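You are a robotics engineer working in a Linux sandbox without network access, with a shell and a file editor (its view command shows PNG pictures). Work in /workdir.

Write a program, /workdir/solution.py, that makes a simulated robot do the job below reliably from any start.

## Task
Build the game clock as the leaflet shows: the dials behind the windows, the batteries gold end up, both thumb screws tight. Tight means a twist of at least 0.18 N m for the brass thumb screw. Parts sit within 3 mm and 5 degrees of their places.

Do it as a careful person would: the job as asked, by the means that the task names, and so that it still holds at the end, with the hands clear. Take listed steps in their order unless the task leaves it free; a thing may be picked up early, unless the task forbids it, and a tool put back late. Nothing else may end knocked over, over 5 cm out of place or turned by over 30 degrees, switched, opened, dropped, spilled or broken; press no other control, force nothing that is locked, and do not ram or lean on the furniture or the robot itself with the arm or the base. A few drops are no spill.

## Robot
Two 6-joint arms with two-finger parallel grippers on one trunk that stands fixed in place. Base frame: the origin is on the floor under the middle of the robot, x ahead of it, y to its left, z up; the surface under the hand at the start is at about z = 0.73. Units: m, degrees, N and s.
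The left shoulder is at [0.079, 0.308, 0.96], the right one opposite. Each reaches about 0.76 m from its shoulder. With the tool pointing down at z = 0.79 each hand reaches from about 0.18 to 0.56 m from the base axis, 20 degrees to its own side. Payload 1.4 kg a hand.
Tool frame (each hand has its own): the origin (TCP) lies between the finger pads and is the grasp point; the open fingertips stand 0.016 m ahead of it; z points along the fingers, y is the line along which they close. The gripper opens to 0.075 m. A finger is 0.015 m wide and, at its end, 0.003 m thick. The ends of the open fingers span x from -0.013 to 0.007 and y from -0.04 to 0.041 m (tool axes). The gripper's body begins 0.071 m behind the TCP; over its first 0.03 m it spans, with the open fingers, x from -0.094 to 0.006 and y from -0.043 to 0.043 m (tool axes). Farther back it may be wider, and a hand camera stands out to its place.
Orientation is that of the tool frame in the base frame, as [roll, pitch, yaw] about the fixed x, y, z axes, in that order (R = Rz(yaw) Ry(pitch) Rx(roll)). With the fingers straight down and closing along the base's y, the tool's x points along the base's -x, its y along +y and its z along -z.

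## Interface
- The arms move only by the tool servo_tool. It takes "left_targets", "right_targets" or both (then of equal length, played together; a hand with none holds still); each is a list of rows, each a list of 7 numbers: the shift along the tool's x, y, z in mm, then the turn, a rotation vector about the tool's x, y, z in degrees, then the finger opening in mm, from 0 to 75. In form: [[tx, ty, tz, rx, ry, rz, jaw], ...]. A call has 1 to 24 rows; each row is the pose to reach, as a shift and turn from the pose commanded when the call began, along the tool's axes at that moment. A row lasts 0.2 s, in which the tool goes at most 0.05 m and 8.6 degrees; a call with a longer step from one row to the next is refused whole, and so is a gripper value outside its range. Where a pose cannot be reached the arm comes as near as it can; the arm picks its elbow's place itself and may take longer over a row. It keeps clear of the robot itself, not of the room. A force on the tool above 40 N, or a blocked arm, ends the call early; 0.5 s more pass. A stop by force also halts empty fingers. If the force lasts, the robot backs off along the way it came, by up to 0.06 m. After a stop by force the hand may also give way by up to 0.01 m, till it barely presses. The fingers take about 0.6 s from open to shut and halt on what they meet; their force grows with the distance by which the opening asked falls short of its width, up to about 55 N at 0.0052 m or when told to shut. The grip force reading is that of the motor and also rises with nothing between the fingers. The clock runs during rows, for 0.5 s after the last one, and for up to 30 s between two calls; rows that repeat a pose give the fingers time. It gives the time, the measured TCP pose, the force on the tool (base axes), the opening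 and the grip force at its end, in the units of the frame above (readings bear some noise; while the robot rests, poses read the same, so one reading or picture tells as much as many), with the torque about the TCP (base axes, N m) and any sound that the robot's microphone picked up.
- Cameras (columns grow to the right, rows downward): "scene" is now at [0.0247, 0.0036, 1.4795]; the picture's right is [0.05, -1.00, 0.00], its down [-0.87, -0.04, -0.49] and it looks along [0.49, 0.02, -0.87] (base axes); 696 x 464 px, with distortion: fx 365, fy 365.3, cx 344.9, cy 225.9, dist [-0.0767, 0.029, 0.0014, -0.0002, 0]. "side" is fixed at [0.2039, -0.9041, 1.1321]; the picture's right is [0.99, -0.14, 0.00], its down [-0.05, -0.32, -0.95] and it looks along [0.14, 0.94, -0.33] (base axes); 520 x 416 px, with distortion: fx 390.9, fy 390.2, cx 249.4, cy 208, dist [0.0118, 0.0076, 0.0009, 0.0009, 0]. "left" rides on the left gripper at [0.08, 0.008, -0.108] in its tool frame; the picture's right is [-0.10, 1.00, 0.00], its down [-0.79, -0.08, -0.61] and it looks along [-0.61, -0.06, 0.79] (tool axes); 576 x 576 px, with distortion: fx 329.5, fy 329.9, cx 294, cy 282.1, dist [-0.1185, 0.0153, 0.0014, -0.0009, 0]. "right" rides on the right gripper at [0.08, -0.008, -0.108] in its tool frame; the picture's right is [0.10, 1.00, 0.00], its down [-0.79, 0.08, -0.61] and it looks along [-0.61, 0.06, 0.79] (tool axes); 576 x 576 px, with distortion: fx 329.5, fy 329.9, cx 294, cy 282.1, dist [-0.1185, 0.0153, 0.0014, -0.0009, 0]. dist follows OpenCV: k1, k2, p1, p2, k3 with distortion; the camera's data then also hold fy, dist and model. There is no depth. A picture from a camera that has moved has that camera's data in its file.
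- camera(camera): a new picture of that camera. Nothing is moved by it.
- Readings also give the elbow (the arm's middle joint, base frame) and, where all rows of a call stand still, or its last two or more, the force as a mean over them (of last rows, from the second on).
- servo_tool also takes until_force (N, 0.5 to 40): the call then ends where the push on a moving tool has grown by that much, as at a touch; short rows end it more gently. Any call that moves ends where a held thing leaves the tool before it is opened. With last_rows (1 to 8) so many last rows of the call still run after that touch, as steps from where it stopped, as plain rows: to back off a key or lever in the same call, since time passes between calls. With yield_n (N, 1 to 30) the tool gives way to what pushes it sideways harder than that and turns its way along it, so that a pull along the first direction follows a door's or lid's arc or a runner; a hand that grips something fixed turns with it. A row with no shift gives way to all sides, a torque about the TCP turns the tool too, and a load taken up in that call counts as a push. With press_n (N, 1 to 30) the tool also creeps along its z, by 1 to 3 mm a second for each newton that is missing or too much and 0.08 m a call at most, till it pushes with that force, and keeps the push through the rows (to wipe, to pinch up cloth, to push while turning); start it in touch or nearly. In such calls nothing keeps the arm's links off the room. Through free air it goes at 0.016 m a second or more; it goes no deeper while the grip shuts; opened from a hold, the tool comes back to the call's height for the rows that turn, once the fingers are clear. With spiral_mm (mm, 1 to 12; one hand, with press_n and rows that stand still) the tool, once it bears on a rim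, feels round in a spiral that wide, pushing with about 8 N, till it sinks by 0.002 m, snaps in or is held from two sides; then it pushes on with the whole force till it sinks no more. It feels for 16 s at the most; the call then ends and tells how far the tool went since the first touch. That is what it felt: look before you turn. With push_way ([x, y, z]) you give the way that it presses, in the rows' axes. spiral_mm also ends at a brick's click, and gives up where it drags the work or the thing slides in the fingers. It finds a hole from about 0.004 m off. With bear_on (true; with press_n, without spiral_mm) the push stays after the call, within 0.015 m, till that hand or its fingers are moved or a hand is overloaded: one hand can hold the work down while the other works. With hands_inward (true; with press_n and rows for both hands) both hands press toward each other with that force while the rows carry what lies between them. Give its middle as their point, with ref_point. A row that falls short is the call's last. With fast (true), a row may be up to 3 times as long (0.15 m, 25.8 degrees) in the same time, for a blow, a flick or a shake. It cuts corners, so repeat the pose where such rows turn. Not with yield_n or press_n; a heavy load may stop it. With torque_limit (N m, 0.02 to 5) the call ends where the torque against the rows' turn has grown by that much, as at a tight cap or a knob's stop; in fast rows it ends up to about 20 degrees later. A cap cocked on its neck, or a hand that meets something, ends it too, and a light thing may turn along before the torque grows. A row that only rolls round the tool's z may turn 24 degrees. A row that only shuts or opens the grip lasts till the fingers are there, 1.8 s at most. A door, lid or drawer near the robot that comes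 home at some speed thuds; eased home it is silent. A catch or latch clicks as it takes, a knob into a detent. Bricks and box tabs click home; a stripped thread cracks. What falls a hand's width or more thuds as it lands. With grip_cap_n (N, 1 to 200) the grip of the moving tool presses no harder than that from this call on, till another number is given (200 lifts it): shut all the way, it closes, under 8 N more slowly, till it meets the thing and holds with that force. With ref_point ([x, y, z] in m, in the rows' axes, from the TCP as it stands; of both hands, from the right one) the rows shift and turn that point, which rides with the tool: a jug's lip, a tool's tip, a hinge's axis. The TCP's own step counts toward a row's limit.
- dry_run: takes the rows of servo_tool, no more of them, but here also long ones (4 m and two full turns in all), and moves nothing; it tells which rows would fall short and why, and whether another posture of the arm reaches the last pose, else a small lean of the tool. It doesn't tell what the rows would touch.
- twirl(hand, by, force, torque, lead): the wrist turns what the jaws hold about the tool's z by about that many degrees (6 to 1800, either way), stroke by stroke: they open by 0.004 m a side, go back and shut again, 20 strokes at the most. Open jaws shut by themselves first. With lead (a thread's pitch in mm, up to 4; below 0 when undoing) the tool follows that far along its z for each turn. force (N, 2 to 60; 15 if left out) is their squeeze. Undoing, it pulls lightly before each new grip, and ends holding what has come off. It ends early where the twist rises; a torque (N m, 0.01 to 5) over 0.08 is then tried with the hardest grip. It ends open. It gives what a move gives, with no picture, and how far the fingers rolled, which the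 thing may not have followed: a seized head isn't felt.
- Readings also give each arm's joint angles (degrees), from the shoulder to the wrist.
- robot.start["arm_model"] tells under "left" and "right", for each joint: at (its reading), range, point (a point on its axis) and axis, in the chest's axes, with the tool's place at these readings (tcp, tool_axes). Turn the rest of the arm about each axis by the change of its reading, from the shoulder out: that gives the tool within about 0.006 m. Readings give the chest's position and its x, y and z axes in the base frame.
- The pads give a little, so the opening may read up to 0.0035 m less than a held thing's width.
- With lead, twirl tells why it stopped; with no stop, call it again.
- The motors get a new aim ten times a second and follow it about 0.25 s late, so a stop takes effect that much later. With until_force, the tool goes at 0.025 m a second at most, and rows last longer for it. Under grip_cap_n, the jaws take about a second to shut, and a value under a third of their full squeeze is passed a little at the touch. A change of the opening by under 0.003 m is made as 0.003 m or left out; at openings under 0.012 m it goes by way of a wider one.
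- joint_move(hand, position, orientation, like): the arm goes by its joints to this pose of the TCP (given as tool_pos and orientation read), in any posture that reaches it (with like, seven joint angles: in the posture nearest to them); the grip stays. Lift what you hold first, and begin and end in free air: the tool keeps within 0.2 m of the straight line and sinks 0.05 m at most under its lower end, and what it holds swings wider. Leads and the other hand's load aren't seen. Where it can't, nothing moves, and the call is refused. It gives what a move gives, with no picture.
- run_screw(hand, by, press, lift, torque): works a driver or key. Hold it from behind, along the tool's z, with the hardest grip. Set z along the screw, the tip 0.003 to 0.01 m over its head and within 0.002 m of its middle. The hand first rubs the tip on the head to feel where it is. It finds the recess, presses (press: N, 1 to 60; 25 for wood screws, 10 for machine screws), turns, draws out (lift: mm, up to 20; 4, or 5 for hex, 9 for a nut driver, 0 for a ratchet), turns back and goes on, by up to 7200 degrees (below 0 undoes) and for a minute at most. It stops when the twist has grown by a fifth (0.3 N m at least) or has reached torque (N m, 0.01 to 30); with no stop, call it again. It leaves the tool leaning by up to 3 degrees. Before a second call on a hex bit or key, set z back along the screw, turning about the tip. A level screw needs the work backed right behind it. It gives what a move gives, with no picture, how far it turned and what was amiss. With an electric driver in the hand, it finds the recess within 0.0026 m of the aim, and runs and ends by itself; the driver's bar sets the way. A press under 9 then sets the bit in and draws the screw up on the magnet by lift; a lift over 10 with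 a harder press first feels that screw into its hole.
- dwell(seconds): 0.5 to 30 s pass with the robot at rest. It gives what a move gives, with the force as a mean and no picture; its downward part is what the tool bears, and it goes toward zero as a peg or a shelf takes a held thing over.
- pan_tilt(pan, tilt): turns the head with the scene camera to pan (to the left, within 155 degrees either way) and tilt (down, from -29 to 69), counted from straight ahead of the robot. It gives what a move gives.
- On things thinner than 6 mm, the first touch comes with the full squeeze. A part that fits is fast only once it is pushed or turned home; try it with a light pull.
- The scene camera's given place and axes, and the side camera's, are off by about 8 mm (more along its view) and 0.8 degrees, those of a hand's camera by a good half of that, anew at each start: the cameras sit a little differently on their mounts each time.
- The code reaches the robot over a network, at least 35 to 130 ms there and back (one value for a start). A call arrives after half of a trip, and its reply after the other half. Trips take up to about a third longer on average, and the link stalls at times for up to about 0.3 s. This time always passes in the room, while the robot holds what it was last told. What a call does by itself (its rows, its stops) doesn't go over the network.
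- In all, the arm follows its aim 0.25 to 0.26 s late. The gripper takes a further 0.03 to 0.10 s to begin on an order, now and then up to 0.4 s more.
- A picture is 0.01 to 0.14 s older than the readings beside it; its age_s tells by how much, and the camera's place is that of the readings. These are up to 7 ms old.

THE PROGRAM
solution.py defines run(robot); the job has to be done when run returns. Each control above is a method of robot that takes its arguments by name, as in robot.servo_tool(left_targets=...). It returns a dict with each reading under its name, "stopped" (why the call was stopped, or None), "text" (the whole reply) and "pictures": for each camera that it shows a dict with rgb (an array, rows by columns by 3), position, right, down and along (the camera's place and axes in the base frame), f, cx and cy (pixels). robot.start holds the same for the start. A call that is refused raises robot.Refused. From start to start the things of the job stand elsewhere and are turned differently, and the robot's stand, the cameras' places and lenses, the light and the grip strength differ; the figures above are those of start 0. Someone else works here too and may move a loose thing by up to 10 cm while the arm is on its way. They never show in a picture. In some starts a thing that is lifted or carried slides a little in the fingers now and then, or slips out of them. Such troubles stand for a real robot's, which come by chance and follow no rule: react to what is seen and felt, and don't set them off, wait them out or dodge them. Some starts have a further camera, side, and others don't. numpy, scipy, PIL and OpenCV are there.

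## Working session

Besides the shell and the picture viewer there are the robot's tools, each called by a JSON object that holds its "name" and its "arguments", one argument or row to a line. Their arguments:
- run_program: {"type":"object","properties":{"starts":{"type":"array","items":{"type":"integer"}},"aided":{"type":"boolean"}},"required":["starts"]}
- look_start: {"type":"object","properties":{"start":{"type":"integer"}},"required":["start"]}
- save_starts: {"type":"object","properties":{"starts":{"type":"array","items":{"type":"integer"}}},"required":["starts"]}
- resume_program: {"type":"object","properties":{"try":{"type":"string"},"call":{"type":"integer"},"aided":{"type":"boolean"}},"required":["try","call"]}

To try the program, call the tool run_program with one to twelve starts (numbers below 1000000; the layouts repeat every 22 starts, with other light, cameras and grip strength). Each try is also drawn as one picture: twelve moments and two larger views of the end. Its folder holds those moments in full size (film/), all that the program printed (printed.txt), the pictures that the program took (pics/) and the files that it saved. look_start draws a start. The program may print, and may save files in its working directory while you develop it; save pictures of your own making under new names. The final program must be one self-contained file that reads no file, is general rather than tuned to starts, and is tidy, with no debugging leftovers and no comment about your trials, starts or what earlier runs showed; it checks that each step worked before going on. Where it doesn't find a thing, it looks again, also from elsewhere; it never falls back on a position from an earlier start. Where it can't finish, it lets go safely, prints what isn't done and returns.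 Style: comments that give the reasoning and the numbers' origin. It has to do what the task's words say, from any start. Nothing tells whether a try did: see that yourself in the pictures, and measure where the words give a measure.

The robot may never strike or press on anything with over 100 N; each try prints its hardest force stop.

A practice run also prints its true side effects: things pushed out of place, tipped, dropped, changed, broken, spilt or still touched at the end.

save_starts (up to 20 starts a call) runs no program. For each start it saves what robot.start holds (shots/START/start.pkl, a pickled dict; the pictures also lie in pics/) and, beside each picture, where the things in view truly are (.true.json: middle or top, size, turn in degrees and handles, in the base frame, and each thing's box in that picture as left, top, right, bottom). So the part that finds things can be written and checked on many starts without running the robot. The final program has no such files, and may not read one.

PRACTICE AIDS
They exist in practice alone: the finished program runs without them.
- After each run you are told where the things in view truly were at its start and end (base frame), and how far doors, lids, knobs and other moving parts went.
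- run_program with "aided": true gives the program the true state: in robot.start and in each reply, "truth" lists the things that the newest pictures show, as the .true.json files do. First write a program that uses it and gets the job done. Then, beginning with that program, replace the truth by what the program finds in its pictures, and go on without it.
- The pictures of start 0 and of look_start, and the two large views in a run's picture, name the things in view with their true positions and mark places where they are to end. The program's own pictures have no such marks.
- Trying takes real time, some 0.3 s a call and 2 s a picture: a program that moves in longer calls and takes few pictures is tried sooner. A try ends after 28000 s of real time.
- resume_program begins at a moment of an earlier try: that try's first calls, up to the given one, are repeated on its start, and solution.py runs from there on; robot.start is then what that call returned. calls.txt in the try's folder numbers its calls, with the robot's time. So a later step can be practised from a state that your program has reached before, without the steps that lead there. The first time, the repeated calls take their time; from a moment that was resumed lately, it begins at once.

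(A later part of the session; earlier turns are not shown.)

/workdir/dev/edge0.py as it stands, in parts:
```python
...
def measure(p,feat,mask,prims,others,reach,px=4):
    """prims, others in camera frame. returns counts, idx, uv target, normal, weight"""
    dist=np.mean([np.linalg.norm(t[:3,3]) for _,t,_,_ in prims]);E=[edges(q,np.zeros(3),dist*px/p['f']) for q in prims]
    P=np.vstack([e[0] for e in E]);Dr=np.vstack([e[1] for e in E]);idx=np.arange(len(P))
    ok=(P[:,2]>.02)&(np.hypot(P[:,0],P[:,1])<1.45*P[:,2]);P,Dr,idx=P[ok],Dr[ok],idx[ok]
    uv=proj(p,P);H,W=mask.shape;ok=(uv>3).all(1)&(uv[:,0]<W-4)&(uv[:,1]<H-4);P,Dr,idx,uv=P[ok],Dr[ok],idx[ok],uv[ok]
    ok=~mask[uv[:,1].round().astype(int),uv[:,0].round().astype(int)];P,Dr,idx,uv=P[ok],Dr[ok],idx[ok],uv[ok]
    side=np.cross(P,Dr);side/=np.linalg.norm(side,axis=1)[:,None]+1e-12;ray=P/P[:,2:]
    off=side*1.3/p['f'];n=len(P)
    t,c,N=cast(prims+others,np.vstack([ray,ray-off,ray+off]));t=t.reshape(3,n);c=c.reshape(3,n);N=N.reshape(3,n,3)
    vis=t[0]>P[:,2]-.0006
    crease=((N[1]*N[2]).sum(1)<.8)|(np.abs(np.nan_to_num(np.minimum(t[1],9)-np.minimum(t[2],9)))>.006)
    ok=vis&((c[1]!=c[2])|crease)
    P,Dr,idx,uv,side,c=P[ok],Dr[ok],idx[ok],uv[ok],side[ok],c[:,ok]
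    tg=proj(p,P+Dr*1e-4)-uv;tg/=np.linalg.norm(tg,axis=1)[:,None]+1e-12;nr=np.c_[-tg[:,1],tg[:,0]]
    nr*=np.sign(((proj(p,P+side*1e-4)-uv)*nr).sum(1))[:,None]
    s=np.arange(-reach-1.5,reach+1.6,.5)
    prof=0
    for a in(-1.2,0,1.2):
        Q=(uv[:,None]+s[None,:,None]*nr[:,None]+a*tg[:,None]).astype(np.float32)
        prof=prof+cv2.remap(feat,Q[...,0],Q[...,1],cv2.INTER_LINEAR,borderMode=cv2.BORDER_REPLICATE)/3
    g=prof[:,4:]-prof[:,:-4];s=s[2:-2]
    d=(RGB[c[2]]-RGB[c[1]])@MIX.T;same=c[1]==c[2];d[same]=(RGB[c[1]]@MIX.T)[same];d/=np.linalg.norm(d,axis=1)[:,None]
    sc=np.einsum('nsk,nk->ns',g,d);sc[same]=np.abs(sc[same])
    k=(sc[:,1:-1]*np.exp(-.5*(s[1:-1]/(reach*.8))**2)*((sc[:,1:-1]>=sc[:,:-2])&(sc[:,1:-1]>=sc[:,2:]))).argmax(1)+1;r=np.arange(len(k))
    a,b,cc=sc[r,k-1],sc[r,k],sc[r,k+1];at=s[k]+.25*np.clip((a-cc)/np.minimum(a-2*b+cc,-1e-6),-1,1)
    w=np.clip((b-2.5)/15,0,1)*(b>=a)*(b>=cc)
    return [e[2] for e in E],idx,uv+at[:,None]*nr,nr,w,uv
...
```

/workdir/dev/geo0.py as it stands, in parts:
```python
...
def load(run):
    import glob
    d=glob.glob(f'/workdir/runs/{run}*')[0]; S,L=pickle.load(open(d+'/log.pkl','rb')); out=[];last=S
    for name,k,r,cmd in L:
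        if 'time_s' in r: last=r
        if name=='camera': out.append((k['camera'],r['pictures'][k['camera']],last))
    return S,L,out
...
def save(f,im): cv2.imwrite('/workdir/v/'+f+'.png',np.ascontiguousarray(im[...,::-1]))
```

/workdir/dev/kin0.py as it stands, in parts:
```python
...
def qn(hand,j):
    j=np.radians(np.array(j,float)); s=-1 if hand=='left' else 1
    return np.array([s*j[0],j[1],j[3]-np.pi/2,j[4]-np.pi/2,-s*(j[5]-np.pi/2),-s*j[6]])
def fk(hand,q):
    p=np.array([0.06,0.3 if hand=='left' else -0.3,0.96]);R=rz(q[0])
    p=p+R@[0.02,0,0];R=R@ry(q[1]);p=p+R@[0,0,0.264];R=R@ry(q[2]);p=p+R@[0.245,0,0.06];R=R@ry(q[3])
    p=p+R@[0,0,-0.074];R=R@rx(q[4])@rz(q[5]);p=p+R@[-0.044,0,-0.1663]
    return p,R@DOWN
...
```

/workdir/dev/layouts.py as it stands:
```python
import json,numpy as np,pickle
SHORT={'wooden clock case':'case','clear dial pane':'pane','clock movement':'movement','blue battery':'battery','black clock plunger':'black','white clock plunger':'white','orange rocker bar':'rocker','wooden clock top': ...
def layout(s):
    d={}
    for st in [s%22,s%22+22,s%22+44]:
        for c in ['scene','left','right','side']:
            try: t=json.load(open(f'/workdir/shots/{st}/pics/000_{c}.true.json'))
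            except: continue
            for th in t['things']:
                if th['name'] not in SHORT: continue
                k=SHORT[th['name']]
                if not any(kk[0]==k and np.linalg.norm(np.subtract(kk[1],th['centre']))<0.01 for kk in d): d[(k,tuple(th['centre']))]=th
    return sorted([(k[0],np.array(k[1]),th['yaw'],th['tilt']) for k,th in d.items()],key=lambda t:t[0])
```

View /workdir/v/a.png

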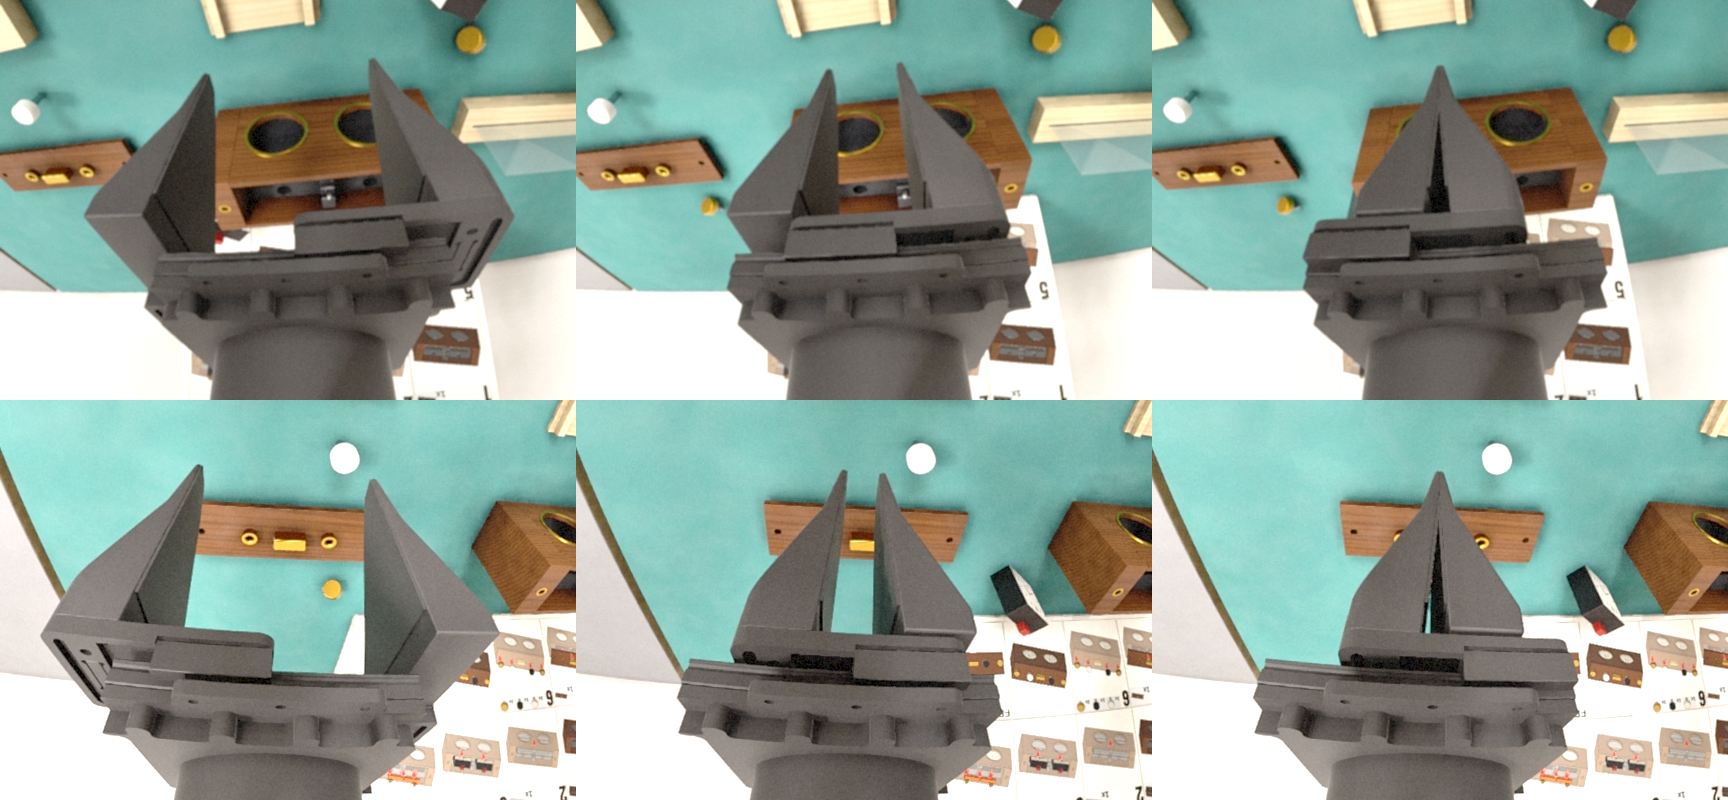

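```bash
cd /workdir/dev; cat > t25.py <<'E'
from geo0 import *
from layouts import SHORT
A=[];C={}
for s in range(60):
    S=pickle.load(open(f'/workdir/shots/{s}/start.pkl','rb'))
    for h in('left','right'):
        im=cv2.GaussianBlur(S['pictures'][h]['rgb'].astype(np.float32),(0,0),1);L=np.log(im+8);a=L[...,0]-L[...,1];b=L[...,2]-L[...,1]
        t=(a<-.35)&(abs(b)<.3)
        if t.sum()<3000: continue
        tb=np.median(im[t],0);g=np.median(im[520:570,250:330].reshape(-1,3),0)
        A.append(np.r_[tb,np.median(a[t]),np.median(b[t]),g,np.log((g[0]+8)/(g[1]+8)),np.log((g[2]+8)/(g[1]+8)),np.std((S['pictures'][h]['rgb']-im)[t])])
A=np.array(A);np.set_printoptions(precision=2);print(np.percentile(A,[0,10,50,90,100],axis=0));print(np.corrcoef(A[:,3],A[:,8])[0,1],np.corrcoef(A[:,4],A[:,9])[0,1])
# chroma scatter
S,L,V=load('004');im=np.zeros((900,900,3),np.uint8)
for h,p,r in V:
    if V.index((h,p,r)) in(8,9,10) if False else False: continue
    I=cv2.GaussianBlur(p['rgb'].astype(np.float32),(0,0),1)[:330];Lg=np.log(I+8);g=np.hypot(cv2.Sobel(Lg,-1,1,0),cv2.Sobel(Lg,-1,0,1)).max(2)<.5
    a=(Lg[...,0]-Lg[...,1])[g];b=(Lg[...,2]-Lg[...,1])[g]
    im[np.clip((300-b*250).astype(int),0,899),np.clip((400+a*250).astype(int),0,899)]=np.clip(I[g]*1.3+15,0,255)
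for k in np.arange(-2,2.1,.5):
    cv2.putText(im,'%.1f'%k,(int(400+k*250)-10,890),0,.4,(255,255,255));cv2.putText(im,'%.1f'%k,(2,int(300-k*250)),0,.4,(255,255,255))
    im[::6,np.clip(int(400+k*250),0,899)]=160;im[np.clip(int(300-k*250),0,899),::6]=160
save('a',im)
E
OMP_NUM_THREADS=1 python t25.py
```

```text
[[ 22.56  53.24  45.06  -0.83  -0.18  19.07  18.63  15.53  -0.14  -0.17   0.89]
 [ 27.64  63.66  59.61  -0.74  -0.12  27.43  27.22  24.44  -0.03  -0.12   1.12]
 [ 39.73  84.81  79.54  -0.65  -0.07  41.34  39.6   37.35   0.05  -0.06   1.71]
 [ 54.83 106.64 101.21  -0.6   -0.03  52.26  51.3   49.48   0.09   0.01   2.2 ]
 [ 77.15 145.09 131.53  -0.5    0.09  69.53  64.59  62.93   0.17   0.13   2.57]]
0.8646516097503666 0.9281584450344789
```

View /workdir/v/a.png

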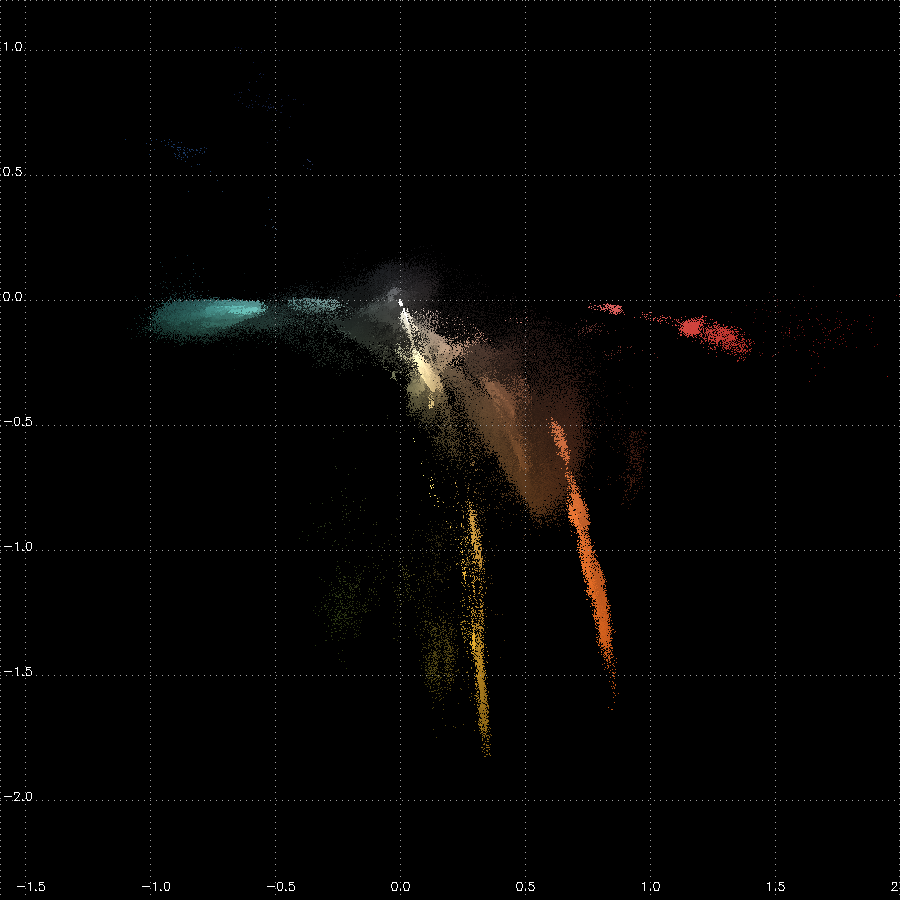

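```bash
mkdir -p /workdir/src; cd /workdir/src
cat > 00_head.py <<'E'
"""Build the game clock with two soft arms and their hand cameras.

The arms' readings are degrees off and their joints stick, so nothing is done blind:

* every part has a solid model that is fitted to the edges in the hand cameras' pictures;
* one Kalman filter holds the poses of all parts together with the errors of both arms;
* grips and paths are searched against those models;
* a part is put into its hole by light, measured pecks, and is looked at afterwards.

Lengths are in metres and angles in radians, except in the part drawings (mm).
"""
import cv2
import numpy as np
from scipy.spatial.transform import Rotation

MM = 1e-3
DEG = np.pi / 180
TABLE = 0.73  # height of the table top, as the task gives it
X, Y, Z = np.eye(3)


class Trouble(Exception):
    """A step did not work; the caller looks again and tries anew."""
E
cat > 10_geometry.py <<'E'
# ------------------------------------------------------------------------------- geometry
# A pose is a 4 x 4 matrix; a small motion is (shift, rotation vector). Most take stacks.

def turn(vector):
    vector = np.asarray(vector, float)
    return Rotation.from_rotvec(vector.reshape(-1, 3)).as_matrix().reshape(vector.shape + (3,))


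def about(axis, angle):
    return turn(np.multiply.outer(angle, axis))


def pose(R=np.eye(3), p=(0, 0, 0)):
    T = np.zeros(np.broadcast_shapes(np.shape(R)[:-2], np.shape(p)[:-1]) + (4, 4))
    T[..., :3, :3], T[..., :3, 3], T[..., 3, 3] = R, p, 1
    return T


def shifted(T, shift):
    return pose(T[..., :3, :3], T[..., :3, 3] + shift)


def inv(T):
    R = np.swapaxes(T[..., :3, :3], -1, -2)
    return pose(R, -(R @ T[..., :3, 3:])[..., 0])


def apply(T, points):
    """Points (n, 3) under one pose or under each of a stack; one point (3,) likewise."""
    points = np.asarray(points, float)
    if points.ndim == 1:
        return T[..., :3, :3] @ points + T[..., :3, 3]
    return points @ np.swapaxes(T[..., :3, :3], -1, -2) + T[..., None, :3, 3]


def nudge(motion):
    return pose(turn(motion[..., 3:]), motion[..., :3])


def gap(A, B):
    """The motion in A's axes that leads from A to B."""
    D = inv(A) @ B
    return np.concatenate([D[..., :3, 3], Rotation.from_matrix(D[..., :3, :3]).as_rotvec()], -1)


def adjoint(T):
    """Carries a small motion from the axes of T into those of its parent."""
    R = T[:3, :3]
    return np.block([[R, np.cross(T[:3, 3], R.T).T], [np.zeros((3, 3)), R]])


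def norm(v):
    return np.sqrt(np.sum(np.square(v), -1))


def unit(v):
    return v / (norm(v)[..., None] + 1e-12)


def angle_between(a, b):
    return np.arctan2(norm(np.cross(a, b)), np.sum(np.multiply(a, b), -1))


def swing(a, b):
    """The least rotation that takes direction a to direction b."""
    return about(unit(np.cross(a, b)), angle_between(a, b))


def spread(shift, rotation):
    """Covariance of a small motion from standard deviations in mm and degrees."""
    return np.diag(np.r_[np.broadcast_to(shift, 3) * MM, np.broadcast_to(rotation, 3) * DEG] ** 2)


def grid(*axes):
    return np.stack(np.meshgrid(*axes, indexing="ij"), -1).reshape(-1, len(axes))
E
cat > 20_kinematics.py <<'E'
# ----------------------------------------------------------------------------- kinematics
# The chain of robot.start["arm_model"], restated with zero angles where the upper arm stands
# upright, the forearm level and the fingers point down.

UPPER_ARM, FOREARM, WRIST_DROP = 0.264, np.array([0.245, 0, 0.06]), 0.074
JOINTS = (((0, 0, 0), Z), ((0.02, 0, 0), Y), (UPPER_ARM * Z, Y), (FOREARM, Y),
          (-WRIST_DROP * Z, X), ((0, 0, 0), Z))
FLANGE = pose(np.diag([-1.0, 1, -1]), (-0.044, 0, -0.1663))
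LOW = np.array([-148, -88, -88, -178, -88, -118]) * DEG
HIGH = np.array([173, 118, 85, -2, 88, 118]) * DEG


def chain(base, q):
    """The frames of the six joints and of the tool, for joint angles (..., 6)."""
    frames = [base]
    for j, (offset, axis) in enumerate(JOINTS):
        frames.append(frames[-1] @ pose(about(axis, q[..., j]), offset))
    return frames[1:] + [frames[-1] @ FLANGE]


def solve(base, tool):
    """Joint angles (elbow up) for tool poses; NaN where the arm is too short."""
    wrist = inv(base) @ tool @ inv(FLANGE)
    p = wrist[..., :3, 3]
    q1 = np.arctan2(p[..., 1], p[..., 0])
    R = about(Z, -q1) @ wrist[..., :3, :3]
    pitch = np.arctan2(R[..., 0, 2], R[..., 2, 2])
    out = np.hypot(p[..., 0], p[..., 1]) - JOINTS[1][0][0] + WRIST_DROP * np.sin(pitch)
    up = p[..., 2] + WRIST_DROP * np.cos(pitch)
    fore = norm(FOREARM)
    cosine = (out ** 2 + up ** 2 - UPPER_ARM ** 2 - fore ** 2) / (2 * UPPER_ARM * fore)
    bend = np.arccos(np.where(np.abs(cosine) <= 1, cosine, np.nan))
    q2 = np.arctan2(out, up) - np.arctan2(fore * np.sin(bend), UPPER_ARM + fore * np.cos(bend))
    q3 = bend - np.arctan2(FOREARM[0], FOREARM[2])
    return np.stack([q1, q2, q3, pitch - q2 - q3, -np.arcsin(np.clip(R[..., 1, 2], -1, 1)),
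                     np.arctan2(R[..., 1, 0], R[..., 1, 1])], -1)


def jacobian(frames):
    """Motion of the tool per joint, as (velocity of the base origin, spin) in base axes."""
    axes = np.stack([F[..., :3, :3] @ axis for F, (_, axis) in zip(frames, JOINTS)], -2)
    points = np.stack([F[..., :3, 3] for F in frames[:6]], -2)
    return np.swapaxes(np.concatenate([np.cross(points, axes), axes], -1), -1, -2)


def levers(frames, point, force):
    """The torque on each joint of a force that acts at a point."""
    return np.einsum("...ij,...i->...j", jacobian(frames),
                     np.concatenate([np.broadcast_to(force, point.shape), np.cross(point, force)], -1))


def room(q):
    """How far the joints are from their limits; the elbow's limit is the stretched arm."""
    stretch = q[..., 2] + np.arctan2(FOREARM[0], FOREARM[2])
    least = np.minimum(np.minimum(q - LOW, HIGH - q).min(-1), stretch - 12 * DEG)
    return np.nan_to_num(least, nan=-1.0)
E
cd ../dev; python - <<'E'
import pickle,numpy as np
from kin0 import *
A=[]
for s in range(60):
    S=pickle.load(open(f'/workdir/shots/{s}/start.pkl','rb'))
    for h in('left','right'):
        A.append(np.r_[np.array(S['arm_model'][h]['joints'][0]['point'] if 'joints' in S['arm_model'][h] else 0)*[1,1 if h=='left' else -1,1],S['chest position'],np.array(S[h+'_tool_pos'])-fk(h,qn(h,S[h+'_joint angles']))[0]])
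A=np.array(A);print(A.min(0),A.max(0));print(S['arm_model']['left']);print({k:v for k,v in S['pictures']['left'].items() if k!='rgb'}); print([k for k in S])
E
```

```text
[ 0.00000000e+00  0.00000000e+00  0.00000000e+00 -2.00000000e-04
 -2.00000000e-04  9.59800000e-01 -5.68353608e-04 -5.27812779e-04
 -5.46737753e-04] [0.00000000e+00 0.00000000e+00 0.00000000e+00 2.00000000e-04
 3.00000000e-04 9.60300000e-01 5.43334794e-04 6.10340265e-04
 5.04696271e-04]
{'at': [-49.83, 3.09, 0.0, 100.22, 76.15, 90.61, -49.77], 'range': [[-148.0, 173.0], [-88.0, 118.0], [0.0, 0.0], [2.0, 175.0], [-88.0, 88.0], [2.0, 178.0], [-118.0, 118.0]], 'point': [[0.06, 0.3, -0.0409], [0.0729, 0.3153, 0.0], [0.0729, 0.3153, 0.0], [0.0821, 0.3262, 0.2636], [0.2448, 0.5189, 0.2656], [0.2707, 0.5496, 0.192], [0.2452, 0.5199, 0.1563]], 'axis': [[0.0, 0.0, -1.0], [-0.7642, 0.645, 0.0], [0.0, 0.0, 0.0], [-0.7642, 0.645, 0.0], [-0.7642, 0.645, 0.0], [0.645, 0.7642, 0.0094], [0.0021, -0.014, 0.9999]], 'slides': [False, False, False, False, False, False, False], 'tcp': [0.2009, 0.5217, 0.0254], 'tool_axes': [[-1.0, -0.0012, 0.002], [-0.0012, 0.9999, 0.014], [-0.0021, 0.014, -0.9999]]}
{'position': array([0.1209, 0.5277, 1.0937]), 'right': array([0.0976, 0.9952, 0.0145]), 'down': array([ 0.7891, -0.0863,  0.6082]), 'along': array([ 0.6065, -0.0478, -0.7937]), 'f': 329.5, 'cx': 294.0, 'cy': 282.1, 'fy': 329.9, 'dist': array([-0.1185,  0.0153,  0.0014, -0.0009,  0.    ]), 'model': 'radial', 'age_s': 0.027}
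['stopped', 'text', 'time_s', 'left_tool_pos', 'left_orientation', 'left_contact_force', 'left_ft_torque', 'left_width', 'left_grip_force', 'left_joint angles', 'left_elbow', 'right_tool_pos', 'right_orientation', 'right_contact_force', 'right_ft_torque', 'right_width', 'right_grip_force', 'right_joint angles', 'right_elbow', 'chest position', 'chest axes', 'pictures', 'arm_model']
```

```bash
cd /workdir/src
cat > 30_shapes.py <<'E'
# --------------------------------------------------------------------------------- shapes

# Colours as a white-balanced hand camera shows them when the table's green reads 85.
PAINT = {"table": (37, 85, 85), "wood": (72, 40, 23), "pine": (170, 155, 120),
         "brass": (125, 98, 18), "orange": (145, 58, 17), "red": (135, 30, 30),
         "blue": (9, 29, 80), "dark": (24, 25, 28), "white": (178, 180, 180),
         "hole": (5, 5, 5), "steel": (45, 62, 62), "glass": (62, 102, 108)}
COLOURS = list(PAINT)
UNSEEN = len(COLOURS)  # the label of pixels that tell nothing


def box(colour, x, y, z, solid=True):
    span = np.sort([x, y, z], 1) * MM
    return span.mean(1), np.diff(span)[:, 0] / 2, (0, 1, 2), False, COLOURS.index(colour), solid


def rod(colour, radius, span, at=(0, 0), axis=2, solid=True):
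    """A cylinder along z or y. Its numbers are kept in an order that puts the axis last."""
    return (np.r_[at, np.mean(span)] * MM, np.array([radius, radius, np.ptp(span) / 2]) * MM,
            (0, 1, 2) if axis == 2 else (0, 2, 1), True, COLOURS.index(colour), solid)


def disc(colour, radius, level, at=(0, 0), axis=2):
    """A hole or a ring, drawn as a film on the face that lies at this level."""
    return rod(colour, radius, (level - 0.1, level + 0.1), at, axis, solid=False)


class Shape:
    """A union of boxes and cylinders."""

    def __init__(self, pieces):
        self.centre, self.half, self.order, self.round, self.colour, self.solid = map(
            np.array, zip(*pieces))
        self.back = np.argsort(self.order, 1)
        every = np.arange(len(pieces))
        self.corners = np.stack([self.place(every, c) for c in grid(*[(-1, 1)] * 3)], 1)
        self.low, self.high = self.corners.min((0, 1)), self.corners.max((0, 1))
        self.middle, self.radius = (self.low + self.high) / 2, norm(self.high - self.low) / 2
        self.skin, self.normal, self.tint, self.area = self.surface(self.radius / 9)
        self.body = self.surface(max(self.radius / 7, 3 * MM), rims=True)[0]

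    def place(self, piece, u):
        """Points of pieces, from coordinates that run from -1 to 1 across each."""
        return np.take_along_axis(self.centre[piece] + self.half[piece] * u, self.back[piece], -1)

    def surface(self, step, rims=False):
        """Points on the outside, with their normals, colours and the area each stands for."""
        piece, spots, normals, areas = [], [], [], []
        for i, half in enumerate(self.half):
            counts = np.maximum(np.round(2 * half / step), 1).astype(int)
            ticks = [np.linspace(-1, 1, n + 1) if rims else (np.arange(n) + 0.5) * 2 / n - 1
                     for n in counts]
            cell = 2 * half / counts
            faces = []
            for k in (2,) if self.round[i] else range(3):
                for side in (-1, 1):
                    u = grid(*ticks[:k], [side], *ticks[k + 1:])
                    u = u[norm(u[:, :2]) <= 1] if self.round[i] else u
                    faces.append((u, np.eye(3)[k] * side + 0 * u, cell.prod() / cell[k]))
            if self.round[i]:
                n = max(8, 3 * counts[0])
                a, z = grid(np.arange(n) * 2 * np.pi / n, ticks[2]).T
                u = np.c_[np.cos(a), np.sin(a), z]
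                faces.append((u, u * (1, 1, 0), 2 * np.pi * half[0] / n * cell[2]))
            for u, normal, area in faces:
                piece += [i] * len(u)
                areas += [area] * len(u)
                spots.append(u)
                normals.append(normal[:, self.back[i]])
        piece, normals = np.array(piece), np.vstack(normals)
        points = self.place(piece, np.vstack(spots))
        outside = self.distances(points + normals * 0.02 * MM).min(-1) > 0
        outside &= self.solid[piece] | (not rims)
        return points[outside], normals[outside], self.colour[piece][outside], np.array(areas)[outside]

    def distances(self, points, pieces=slice(None)):
        """Signed distance of points from each piece (a lower bound near its edges)."""
        half, rods = self.half[pieces], self.round[pieces]
        d = np.abs(points[..., self.order[pieces]] - self.centre[pieces])
        d[..., rods, 0] = d[..., rods, 1] = np.hypot(d[..., rods, 0], d[..., rods, 1])
        d -= half
        d[..., rods, 1] = -1
        return norm(np.maximum(d, 0)) + np.minimum(d.max(-1), 0)

    def distance(self, points):
        return self.distances(points, self.solid).min(-1)

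    def cast(self, eye, rays):
        """Where rays first meet the shape: their length, the colour and the kind of face."""
        start = (eye[self.order] - self.centre).astype(np.float32)
        way = rays.astype(np.float32)[:, self.order] + np.float32(1e-9)
        middle, across = -start / way, self.half.astype(np.float32) / np.abs(way)
        near, far = middle - across, middle + across
        r = self.round
        a = np.sum(way[:, r, :2] ** 2, -1)
        middle = -np.sum(way[:, r, :2] * start[r, :2], -1) / a
        miss = (way[:, r, 0] * start[r, 1] - way[:, r, 1] * start[r, 0]) ** 2 / a
        across = np.sqrt(np.maximum(self.half[r, 0] ** 2 - miss, 0) / a)
        near[:, r, :2], far[:, r, :2] = (middle - across)[..., None], (middle + across)[..., None]
        length = near.max(-1)
        length[(length >= far.min(-1)) | (length <= 0)] = np.inf
        every, first = np.arange(len(rays)), length.argmin(1)
        return length[every, first], self.colour[first], self.order[first, near[every, first].argmax(-1)]

    def edges(self, eye, step):
        """Points along all edges and outlines: their piece, place in it and direction."""
        piece, spots, ways = [], [], []
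        for i, half in enumerate(self.half):
            ticks = [(np.arange(n) + 0.5) * 2 / max(n, 1) - 1
                     for n in np.round(2 * half / step).astype(int)]
            if self.round[i]:
                n = max(10, int(2 * np.pi * half[0] / step))
                a, z = grid(np.arange(n) * 2 * np.pi / n, (-1, 1)).T
                rims = np.c_[np.cos(a), np.sin(a), z], np.c_[-np.sin(a), np.cos(a), 0 * z]
                x, y, _ = eye[self.order[i]] - self.centre[i]
                graze = np.arccos(min(1, half[0] / np.hypot(x, y)))
                a, z = grid(np.arctan2(y, x) + np.array([-graze, graze]), ticks[2]).T
                lines = [rims, (np.c_[np.cos(a), np.sin(a), z], Z)]
            else:
                lines = [(grid(*[ticks[k] if j == k else (-1, 1) for j in range(3)]), np.eye(3)[k])
                         for k in range(3)]
            for u, way in lines:
                piece += [i] * len(u)
                spots.append(u)
                ways.append((way + 0 * u)[:, self.back[i]])
        return np.array(piece), np.vstack(spots), np.vstack(ways)
E
cat > 35_parts.py <<'E'
# ---------------------------------------------------------------------------------- parts
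# Drawings in mm, measured in close pictures. Each part stands upright on z = 0, with x along
# it; windows and dials face -y.

def both(make):
    return make(-1) + make(1)


def plunger(colour):
    return [rod(colour, 12, (28, 40)), rod("steel", 4, (0, 28))]


DRAWINGS = {
    "case": [box("wood", (-82, 82), (-36, -30), (1.5, 104)), box("wood", (-82, 82), (30, 36), (1.5, 104)),
             box("dark", (-82, 82), (-30, 30), (2, 15)), box("dark", (-82, 82), (5, 30), (15, 74)),
             box("dark", (-6, 6), (-25, 30), (15, 90)), rod("steel", 2, (90, 100))]
    + both(lambda s: [box("wood", (s * 82, s * 108), (-36, 36), (1.5, 104)),
                      box("dark", (-6, 6), (s * 7, s * 10), (90, 95)),
                      disc("brass", 5.6, 104, (s * 95, 0)), disc("hole", 2.8, 104.1, (s * 95, 0)),
                      disc("hole", 7.5, 74, (s * 43, 19.5)),
                      disc("brass", 29, -36, (s * 43, 47), 1), disc("dark", 26, -36.1, (s * 43, 47), 1)]),
    "pane": [box("glass", (-81, 81), (-1.5, 1.5), (0, 86))],
    "movement": [box("dark", (-32, 32), (-14.8, 15), (0, 64)), box("white", (-32, 32), (-15, -14.8), (0, 64)),
                 box("red", (-7.5, 7.5), (5, 15), (64, 76))],
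    "battery": [rod("blue", 7, (0, 42)), rod("brass", 7, (42, 49)), rod("white", 2.7, (49, 50))],
    "rocker": [box("orange", (-55, 55), (-6, 6), (0, 8)), disc("hole", 2.4, 8), disc("hole", 2.4, 0)],
    "top": [box("wood", (-108, 108), (-36, 36), (0, 8)), box("brass", (-16, 16), (-7, 7), (8, 29))]
    + both(lambda s: [rod("brass", 8, (8, 16), (s * 43, 0)), disc("hole", 4.4, 16, (s * 43, 0)),
                      disc("hole", 3.4, 8, (s * 95, 0))]),
    "black plunger": plunger("dark"),
    "white plunger": plunger("white"),
    "screw": [rod("brass", 12, (19, 31)), rod("brass", 7, (15, 19)), rod("steel", 3, (0, 15))],
    "holder": [box("pine", (-80, 80), (-25, 25), (0, 22))],
    "rocker rest": [box("pine", (-50, 50), (-20, 20), (0, 5))]
    + both(lambda s: [box("pine", (s * 36, s * 44), (-20, 20), (5, 12))]),
    "pane holder": [box("pine", (-95, 95), (-25, 25), (0, 20))],
}
SHAPES = {kind: Shape(pieces) for kind, pieces in DRAWINGS.items()}
ROUND = ("battery", "black plunger", "white plunger", "screw")

# The colour by which each kind is first noticed, large and sure kinds before small ones.
SIGNS = {"wood": ("case", "top"), "pine": ("pane holder", "holder", "rocker rest"),
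         "red": ("movement",), "orange": ("rocker",), "blue": ("battery",), "brass": ("screw",),
         "white": ("white plunger",), "dark": ("black plunger",)}

# How things can lie: turned about their x and y by so many degrees. A screw or a plunger on
# its side leans on its head's rim and on its tip.
LIES = {"movement": ((0, 0), (90, 0), (-90, 0), (0, 90), (0, -90)),
        "battery": ((0, 0), (90, 0)), "rocker": ((0, 0), (90, 0)),
        "black plunger": ((0, 0), (74, 0), (180, 0)), "white plunger": ((0, 0), (74, 0), (180, 0)),
        "screw": ((66, 0), (90, 0), (180, 0))}


def resting(kind, lie):
    """The pose of a part that lies so on z = 0, with its middle over the origin."""
    shape, R = SHAPES[kind], about(Y, lie[1] * DEG) @ about(X, lie[0] * DEG)
    lowest = (shape.body @ R[2]).min() if any(lie) else 0
    return pose(R, -(R @ shape.middle) * (1, 1, 0) - lowest * Z)


RESTING = {kind: [resting(kind, lie) for lie in LIES.get(kind, [(0, 0)])] for kind in SHAPES}
E
cat > 40_vision.py <<'E'
# --------------------------------------------------------------------------------- vision

# Edges are sought in these mixtures of R, G and B; brightness counts little, since shadows
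# change it too.
MIX = np.array([[1, -0.5, -0.5], [0, 0.87, -0.87], [0.2, 0.2, 0.2]], np.float32)
PAINT_MIX = np.array(list(PAINT.values())) @ MIX.T

# Typical looks of each colour in light, in shade and (brass) when it mirrors the table:
# log(R / G), log(B / G) and log(G / the table's G), each channel raised by 8 against noise.
LOOKS = {"table": ((-0.75, 0, 0), (-0.5, 0, 0.3), (-0.75, -0.03, -0.7), (-0.38, 0, 0.3)),
         "wood": ((0.5, -0.5, -0.6), (0.33, -0.3, -0.3), (0.5, -0.35, -1.3), (0.25, -0.3, -1.0)),
         "pine": ((0.08, -0.25, 0.6), (0.05, -0.35, -0.1), (0.05, -0.18, 0.7)),
         "brass": ((0.25, -1.2, 0.2), (0.2, -0.7, 0.5), (0.1, -1.2, -0.6), (-0.25, -0.9, -0.8)),
         "orange": ((0.75, -1.0, -0.2), (0.62, -0.55, 0.1)),
         "red": ((1.25, -0.05, -0.7), (0.8, 0, -0.2)),
         "blue": ((-0.8, 0.8, -0.8), (-0.6, 0.5, -1.1)),
         "dark": ((0, 0.05, -0.9), (0, 0, -1.7), (-0.25, 0, -1.3)),
         "white": ((0, 0, 0.8), (-0.08, 0, 0.3))}


def colour_table():
    """The nearest look for each cell of a grid over the three logarithms (16 steps a unit)."""
    names = [COLOURS.index(name) for name, looks in LOOKS.items() for _ in looks]
    cells = grid(*[np.arange(-40, 40, dtype=np.float32) / 16] * 3)
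    far = [norm((cells - look) * (1, 1, 0.3)).astype(np.float32) for look in sum(LOOKS.values(), ())]
    return np.array(names, np.uint8)[np.argmin(far, 0)].reshape(80, 80, 80)


def agreement():
    """What a label (column) says for a surface of a colour (row): 1 for it, below 0 against."""
    table = np.full((len(COLOURS), UNSEEN + 1), -1.0, np.float32)
    table[:, COLOURS.index("table")], table[:, UNSEEN] = -1.5, 0
    np.fill_diagonal(table, 1)
    for colour, label, value in (("wood", "dark", 0), ("wood", "orange", 0.3), ("wood", "pine", -0.3),
                                 ("pine", "white", 0.3), ("white", "pine", 0), ("orange", "wood", 0),
                                 ("brass", "wood", 0), ("brass", "pine", 0), ("brass", "dark", 0),
                                 ("blue", "dark", 0), ("dark", "wood", -0.3), ("dark", "table", -0.7),
                                 ("hole", "dark", 1), ("hole", "wood", 0)):
        table[COLOURS.index(colour), COLOURS.index(label)] = value
    table[[COLOURS.index("steel"), COLOURS.index("glass")]] = 0
    return table


LABELS, AGREE = colour_table(), agreement()


class Lens:
    def __init__(self, picture):
        self.f = np.array([picture["f"], picture["fy"]])
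        self.centre = np.array([picture["cx"], picture["cy"]])
        self.dist = np.array(picture["dist"], float)
        self.size = np.array(picture["rgb"].shape[1::-1])

    def project(self, points):
        """Pixels of points in the camera's axes; those behind it land far outside."""
        depth = np.maximum(points[..., 2], 5 * MM)
        x, y = points[..., 0] / depth, points[..., 1] / depth
        k1, k2, p1, p2, k3 = self.dist
        r = np.minimum(x * x + y * y, 4)
        gain = 1 + r * (k1 + r * (k2 + r * k3))
        seen = np.stack([x * gain + 2 * p1 * x * y + p2 * (r + 2 * x * x),
                         y * gain + 2 * p2 * x * y + p1 * (r + 2 * y * y)], -1)
        return np.where(depth[..., None] > 5 * MM, np.clip(seen, -3, 3), -3) * self.f + self.centre

    def rays(self, pixels):
        K = np.array([[self.f[0], 0, self.centre[0]], [0, self.f[1], self.centre[1]], Z])
        flat = cv2.undistortPointsIter(np.asarray(pixels, float).reshape(-1, 1, 2), K, self.dist,
                                       None, None, (cv2.TERM_CRITERIA_COUNT, 15, 0))
        return np.c_[flat[:, 0], np.ones(len(flat))]


def lookup(image, pixels):
    """An image's values at pixels; its border stands for everything outside."""
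    u = np.clip(pixels[..., 0] + 0.5, 0, image.shape[1] - 1).astype(int)
    v = np.clip(pixels[..., 1] + 0.5, 0, image.shape[0] - 1).astype(int)
    return image[v, u]


def cast(scene, rays):
    """Casts camera rays at (shape, pose) pairs; what they miss is taken for table."""
    depth, colour, face = np.full(len(rays), 9.0), np.zeros(len(rays), int), np.zeros(len(rays), int)
    ways = unit(rays)
    for shape, T in scene:
        middle = apply(T, shape.middle)
        near = np.flatnonzero(norm(middle - ways * (ways @ middle)[:, None]) < shape.radius)
        if len(near):
            found = shape.cast(inv(T)[:3, 3], rays[near] @ T[:3, :3])
            first = found[0] < depth[near]
            depth[near[first]], colour[near[first]], face[near[first]] = (a[first] for a in found)
    return depth, colour, face


class View:
    """One picture, with its colours sorted out and the robot's own hand masked."""

    def __init__(self, picture, lens, exposure):
        self.lens = lens
        rgb = cv2.GaussianBlur(picture["rgb"].astype(np.float32), (0, 0), 0.7)
        # The grey gripper body fills the bottom middle of every picture: the white reference.
        height, width = rgb.shape[:2]
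        grey = rgb[-height // 10:, 2 * width // 5:3 * width // 5].mean((0, 1))
        rgb *= grey[1] / grey
        log = np.log(rgb + 8)
        red, blue = log[..., 0] - log[..., 1], log[..., 2] - log[..., 1]
        teal = rgb[::4, ::4, 1][(red[::4, ::4] < -0.45) & (np.abs(blue[::4, ::4]) < 0.2)]
        self.exposure = float(np.median(teal)) if len(teal) > 800 else exposure
        self.features = rgb @ MIX.T * np.float32(PAINT["table"][1] / self.exposure)
        cells = (np.clip(a * 16 + 40.5, 0, 79).astype(np.uint8)
                 for a in (red, blue, log[..., 1] - np.float32(np.log(self.exposure + 8))))
        self.colours = LABELS[tuple(cells)]
        self.labels = self.colours

    def hide(self, mask):
        self.labels = np.where(mask, np.uint8(UNSEEN), self.colours)

    def marks(self, shape, T, others):
        """The edges of a shape at pose T that should show, among the other things.

        Returns points on them, the direction across each and the step of colour that way. A
        crease within one colour has a step of unknown sign.
        """
        pixel = norm(apply(T, shape.middle)) / self.lens.f[0]
        piece, spot, way = shape.edges(inv(T)[:3, 3], pixel * np.clip(shape.radius / pixel / 25, 3, 8))
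        points = shape.place(piece, spot)
        seen = apply(T, points)
        keep = np.flatnonzero(lookup(self.labels, self.lens.project(seen)) != UNSEEN)
        seen = seen[keep]
        across = unit(np.cross(seen, way[keep] @ T[:3, :3].T))
        ray, aside = seen / seen[:, 2:], across * 1.3 / self.lens.f[0]
        found = cast([(shape, T)] + others, np.vstack([ray, ray - aside, ray + aside]))
        depth, colour, face = (a.reshape(3, -1) for a in found)
        plain = colour[1] == colour[2]
        shows = ~plain | (face[1] != face[2]) | (np.abs(depth[1] - depth[2]) > 8 * MM)
        shows &= depth[0] > seen[:, 2] - 0.6 * MM
        step = PAINT_MIX[colour[2]] - PAINT_MIX[colour[1]] * ~plain[:, None]
        keep = keep[shows]
        self.dev = piece[keep], spot[keep]  # DEV
        return points[keep], across[shows] @ T[:3, :3], step[shows], plain[shows]

    def slopes(self, T, points, across):
        """Where marks fall, their normals there, and how far a small motion moves them."""
        seen = apply(T, points)
        pixels = self.lens.project(seen)
        by_axis = (self.lens.project(seen[:, None] + T[:3, :3].T * 1e-5) - pixels[:, None]) / 1e-5
        along = np.einsum("nk,nkp->np", np.cross(across, seen @ T[:3, :3]), by_axis)
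        normals = unit(along[:, ::-1] * (1, -1))
        normals *= np.sign(np.einsum("nk,nkp,np->n", across, by_axis, normals))[:, None]
        slope = np.einsum("nkp,np->nk", by_axis, normals)
        return pixels, normals, np.c_[slope, np.cross(points, slope)]

    def crossings(self, pixels, normals, step, plain, reach):
        """Edges of the right colour step along each normal: offsets and strengths (0 to 1)."""
        offsets = np.arange(-reach - 1.5, reach + 1.6, 0.5)
        profile = 0
        for aside in (-1.2, 0, 1.2):
            at = (pixels + aside * normals[:, ::-1] * (1, -1))[:, None] + offsets[:, None] * normals[:, None]
            profile = profile + cv2.remap(self.features, at.astype(np.float32), None, cv2.INTER_LINEAR,
                                          borderMode=cv2.BORDER_REPLICATE) / 3
        rise = np.einsum("nsk,nk->ns", profile[:, 4:] - profile[:, :-4], unit(step))
        rise[plain] = np.abs(rise[plain])
        before, here, after = rise[:, :-2], rise[:, 1:-1], rise[:, 2:]
        # Steps under 2 are grain; a third of the expected step counts in full.
        full = np.clip(norm(step) / 3, 6, 18)[:, None]
        strength = np.clip((here - 2) / full, 0, 1) * (here >= before) * (here > after)
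        fine = 0.25 * np.clip((before - after) / np.minimum(before - 2 * here + after, -1e-6), -1, 1)
        return offsets[3:-3] + fine, strength

    def search(self, T, marks, prior, rng):
        """The motion within the prior that lays the most marks on edges (cross-entropy search)."""
        points, across, step, plain = (m[::len(m) // 200 + 1] for m in marks)
        pixels, normals, J = self.slopes(T, points, across)
        doubt = np.sqrt(np.einsum("ni,ij,nj->n", J, prior, J).mean())
        if doubt < 0.6:
            return np.zeros(6)
        reach = int(min(3.5 * doubt + 2, 45))
        strength = self.crossings(pixels, normals, step, plain, reach)[1] * np.where(plain, 0.4, 1)[:, None]
        root = np.linalg.cholesky(prior)
        J, mean, scatter = J @ root, np.zeros(6), np.eye(6) * 1.5
        for _ in range(6):
            blur = max(0.35 * np.sqrt(np.einsum("ni,ij,nj->n", J, scatter, J).mean()), 0.7)
            bell = np.exp(-0.5 * (np.arange(-int(6 * blur), int(6 * blur) + 1) / (2 * blur)) ** 2)
            near = np.minimum(cv2.filter2D(strength, -1, bell[None], borderType=cv2.BORDER_CONSTANT), 1)
            tries = np.vstack([mean, rng.multivariate_normal(mean, scatter, 400)])
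            column = np.clip((tries @ J.T + reach) * 2 + 0.5, 0, near.shape[1] - 1).astype(int)
            score = 60 * near[np.arange(len(J)), column].mean(1) - 0.5 * norm(tries) ** 2
            best = tries[np.argsort(-score)[:24]]
            mean, scatter = best[:8].mean(0), np.cov(best.T) + 0.05 * scatter
        return root @ mean

    def align(self, marker, T, prior, rng):
        """Fits a pose near T (with this covariance) to the edges that marker(pose) names.

        Returns the motion from T, the edges' information on it (matrix, vector) and the share
        of the clear edges that were found; None if too little of the thing shows.
        """
        marks = marker(T)
        if len(marks[0]) < 10:
            return None
        motion = self.search(T, marks, prior, rng)
        if motion.any():
            marks = marker(T @ nudge(motion))
        points, across, step, plain = marks
        clear = ~plain & (norm(step) > 25)
        if clear.sum() < 8:
            return None
        stiffness = np.linalg.inv(prior)
        for reach, soft in ((4, 1.5), (3, 1.0), (2, 0.7), (2, 0.5), (2, 0.5)):
            pixels, normals, J = self.slopes(T @ nudge(motion), points, across)
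            offsets, strength = self.crossings(pixels, normals, step, plain, reach)
            pick = np.arange(len(J)), (strength * np.exp(-(offsets / reach) ** 2)).argmax(1)
            offsets, strength = offsets[pick], strength[pick]
            # A mark is good to 0.7 px. Beyond 60 marks, more of them share the same errors.
            weight = strength * np.where(plain, 0.4, 1) / (1 + (offsets / soft) ** 2)
            weight /= 0.7 ** 2 * max(1, weight.sum() / 60)
            matrix = J.T @ (J * weight[:, None])
            vector = J.T @ (weight * offsets) + matrix @ motion
            motion = np.linalg.solve(matrix + stiffness, vector)
        self.fit = pixels, normals, offsets, strength, marks  # DEV
        return motion, matrix, vector, np.mean(((strength > 0.3) & (np.abs(offsets) < 1.2))[clear])

    def match(self, shape, T, labels):
        """The area (px) of a shape at poses T whose colours agree with the labels, less that
        of the colours that don't. Only faces turned away are taken as hidden."""
        seen = apply(T, shape.skin)
        facing = np.maximum(-np.sum(seen * (shape.normal @ np.swapaxes(T[..., :3, :3], -1, -2)), -1), 0)
        area = shape.area * facing * self.lens.f.prod() / norm(seen) ** 3
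        return np.sum(area * AGREE[shape.tint, lookup(labels, self.lens.project(seen))], -1)

    def outline(self, shape, T, margin):
        """A mask of all that a shape covers, grown by a margin (px)."""
        mask = np.zeros(self.labels.shape, np.uint8)
        seen = apply(T, shape.body)
        if seen[:, 2].max() > 0.02:
            hull = cv2.convexHull(self.lens.project(seen[seen[:, 2] > 0.02]).round().astype(np.int32))
            cv2.fillConvexPoly(mask, hull, 1)
            cv2.polylines(mask, [hull], True, 1, 2 * margin + 1)
        return mask > 0

    def check(self, shape, T, others):
        """How well the colours agree on a shape's visible part (up to 1), and that part's share."""
        seen = apply(T, shape.skin)
        facing = np.maximum(-np.sum(seen * (shape.normal @ T[:3, :3].T), -1), 0)
        rays = seen / np.maximum(seen[:, 2:], 5 * MM)
        area = shape.area * facing / norm(seen) * (cast([(shape, T)], rays)[0] > seen[:, 2] - MM)
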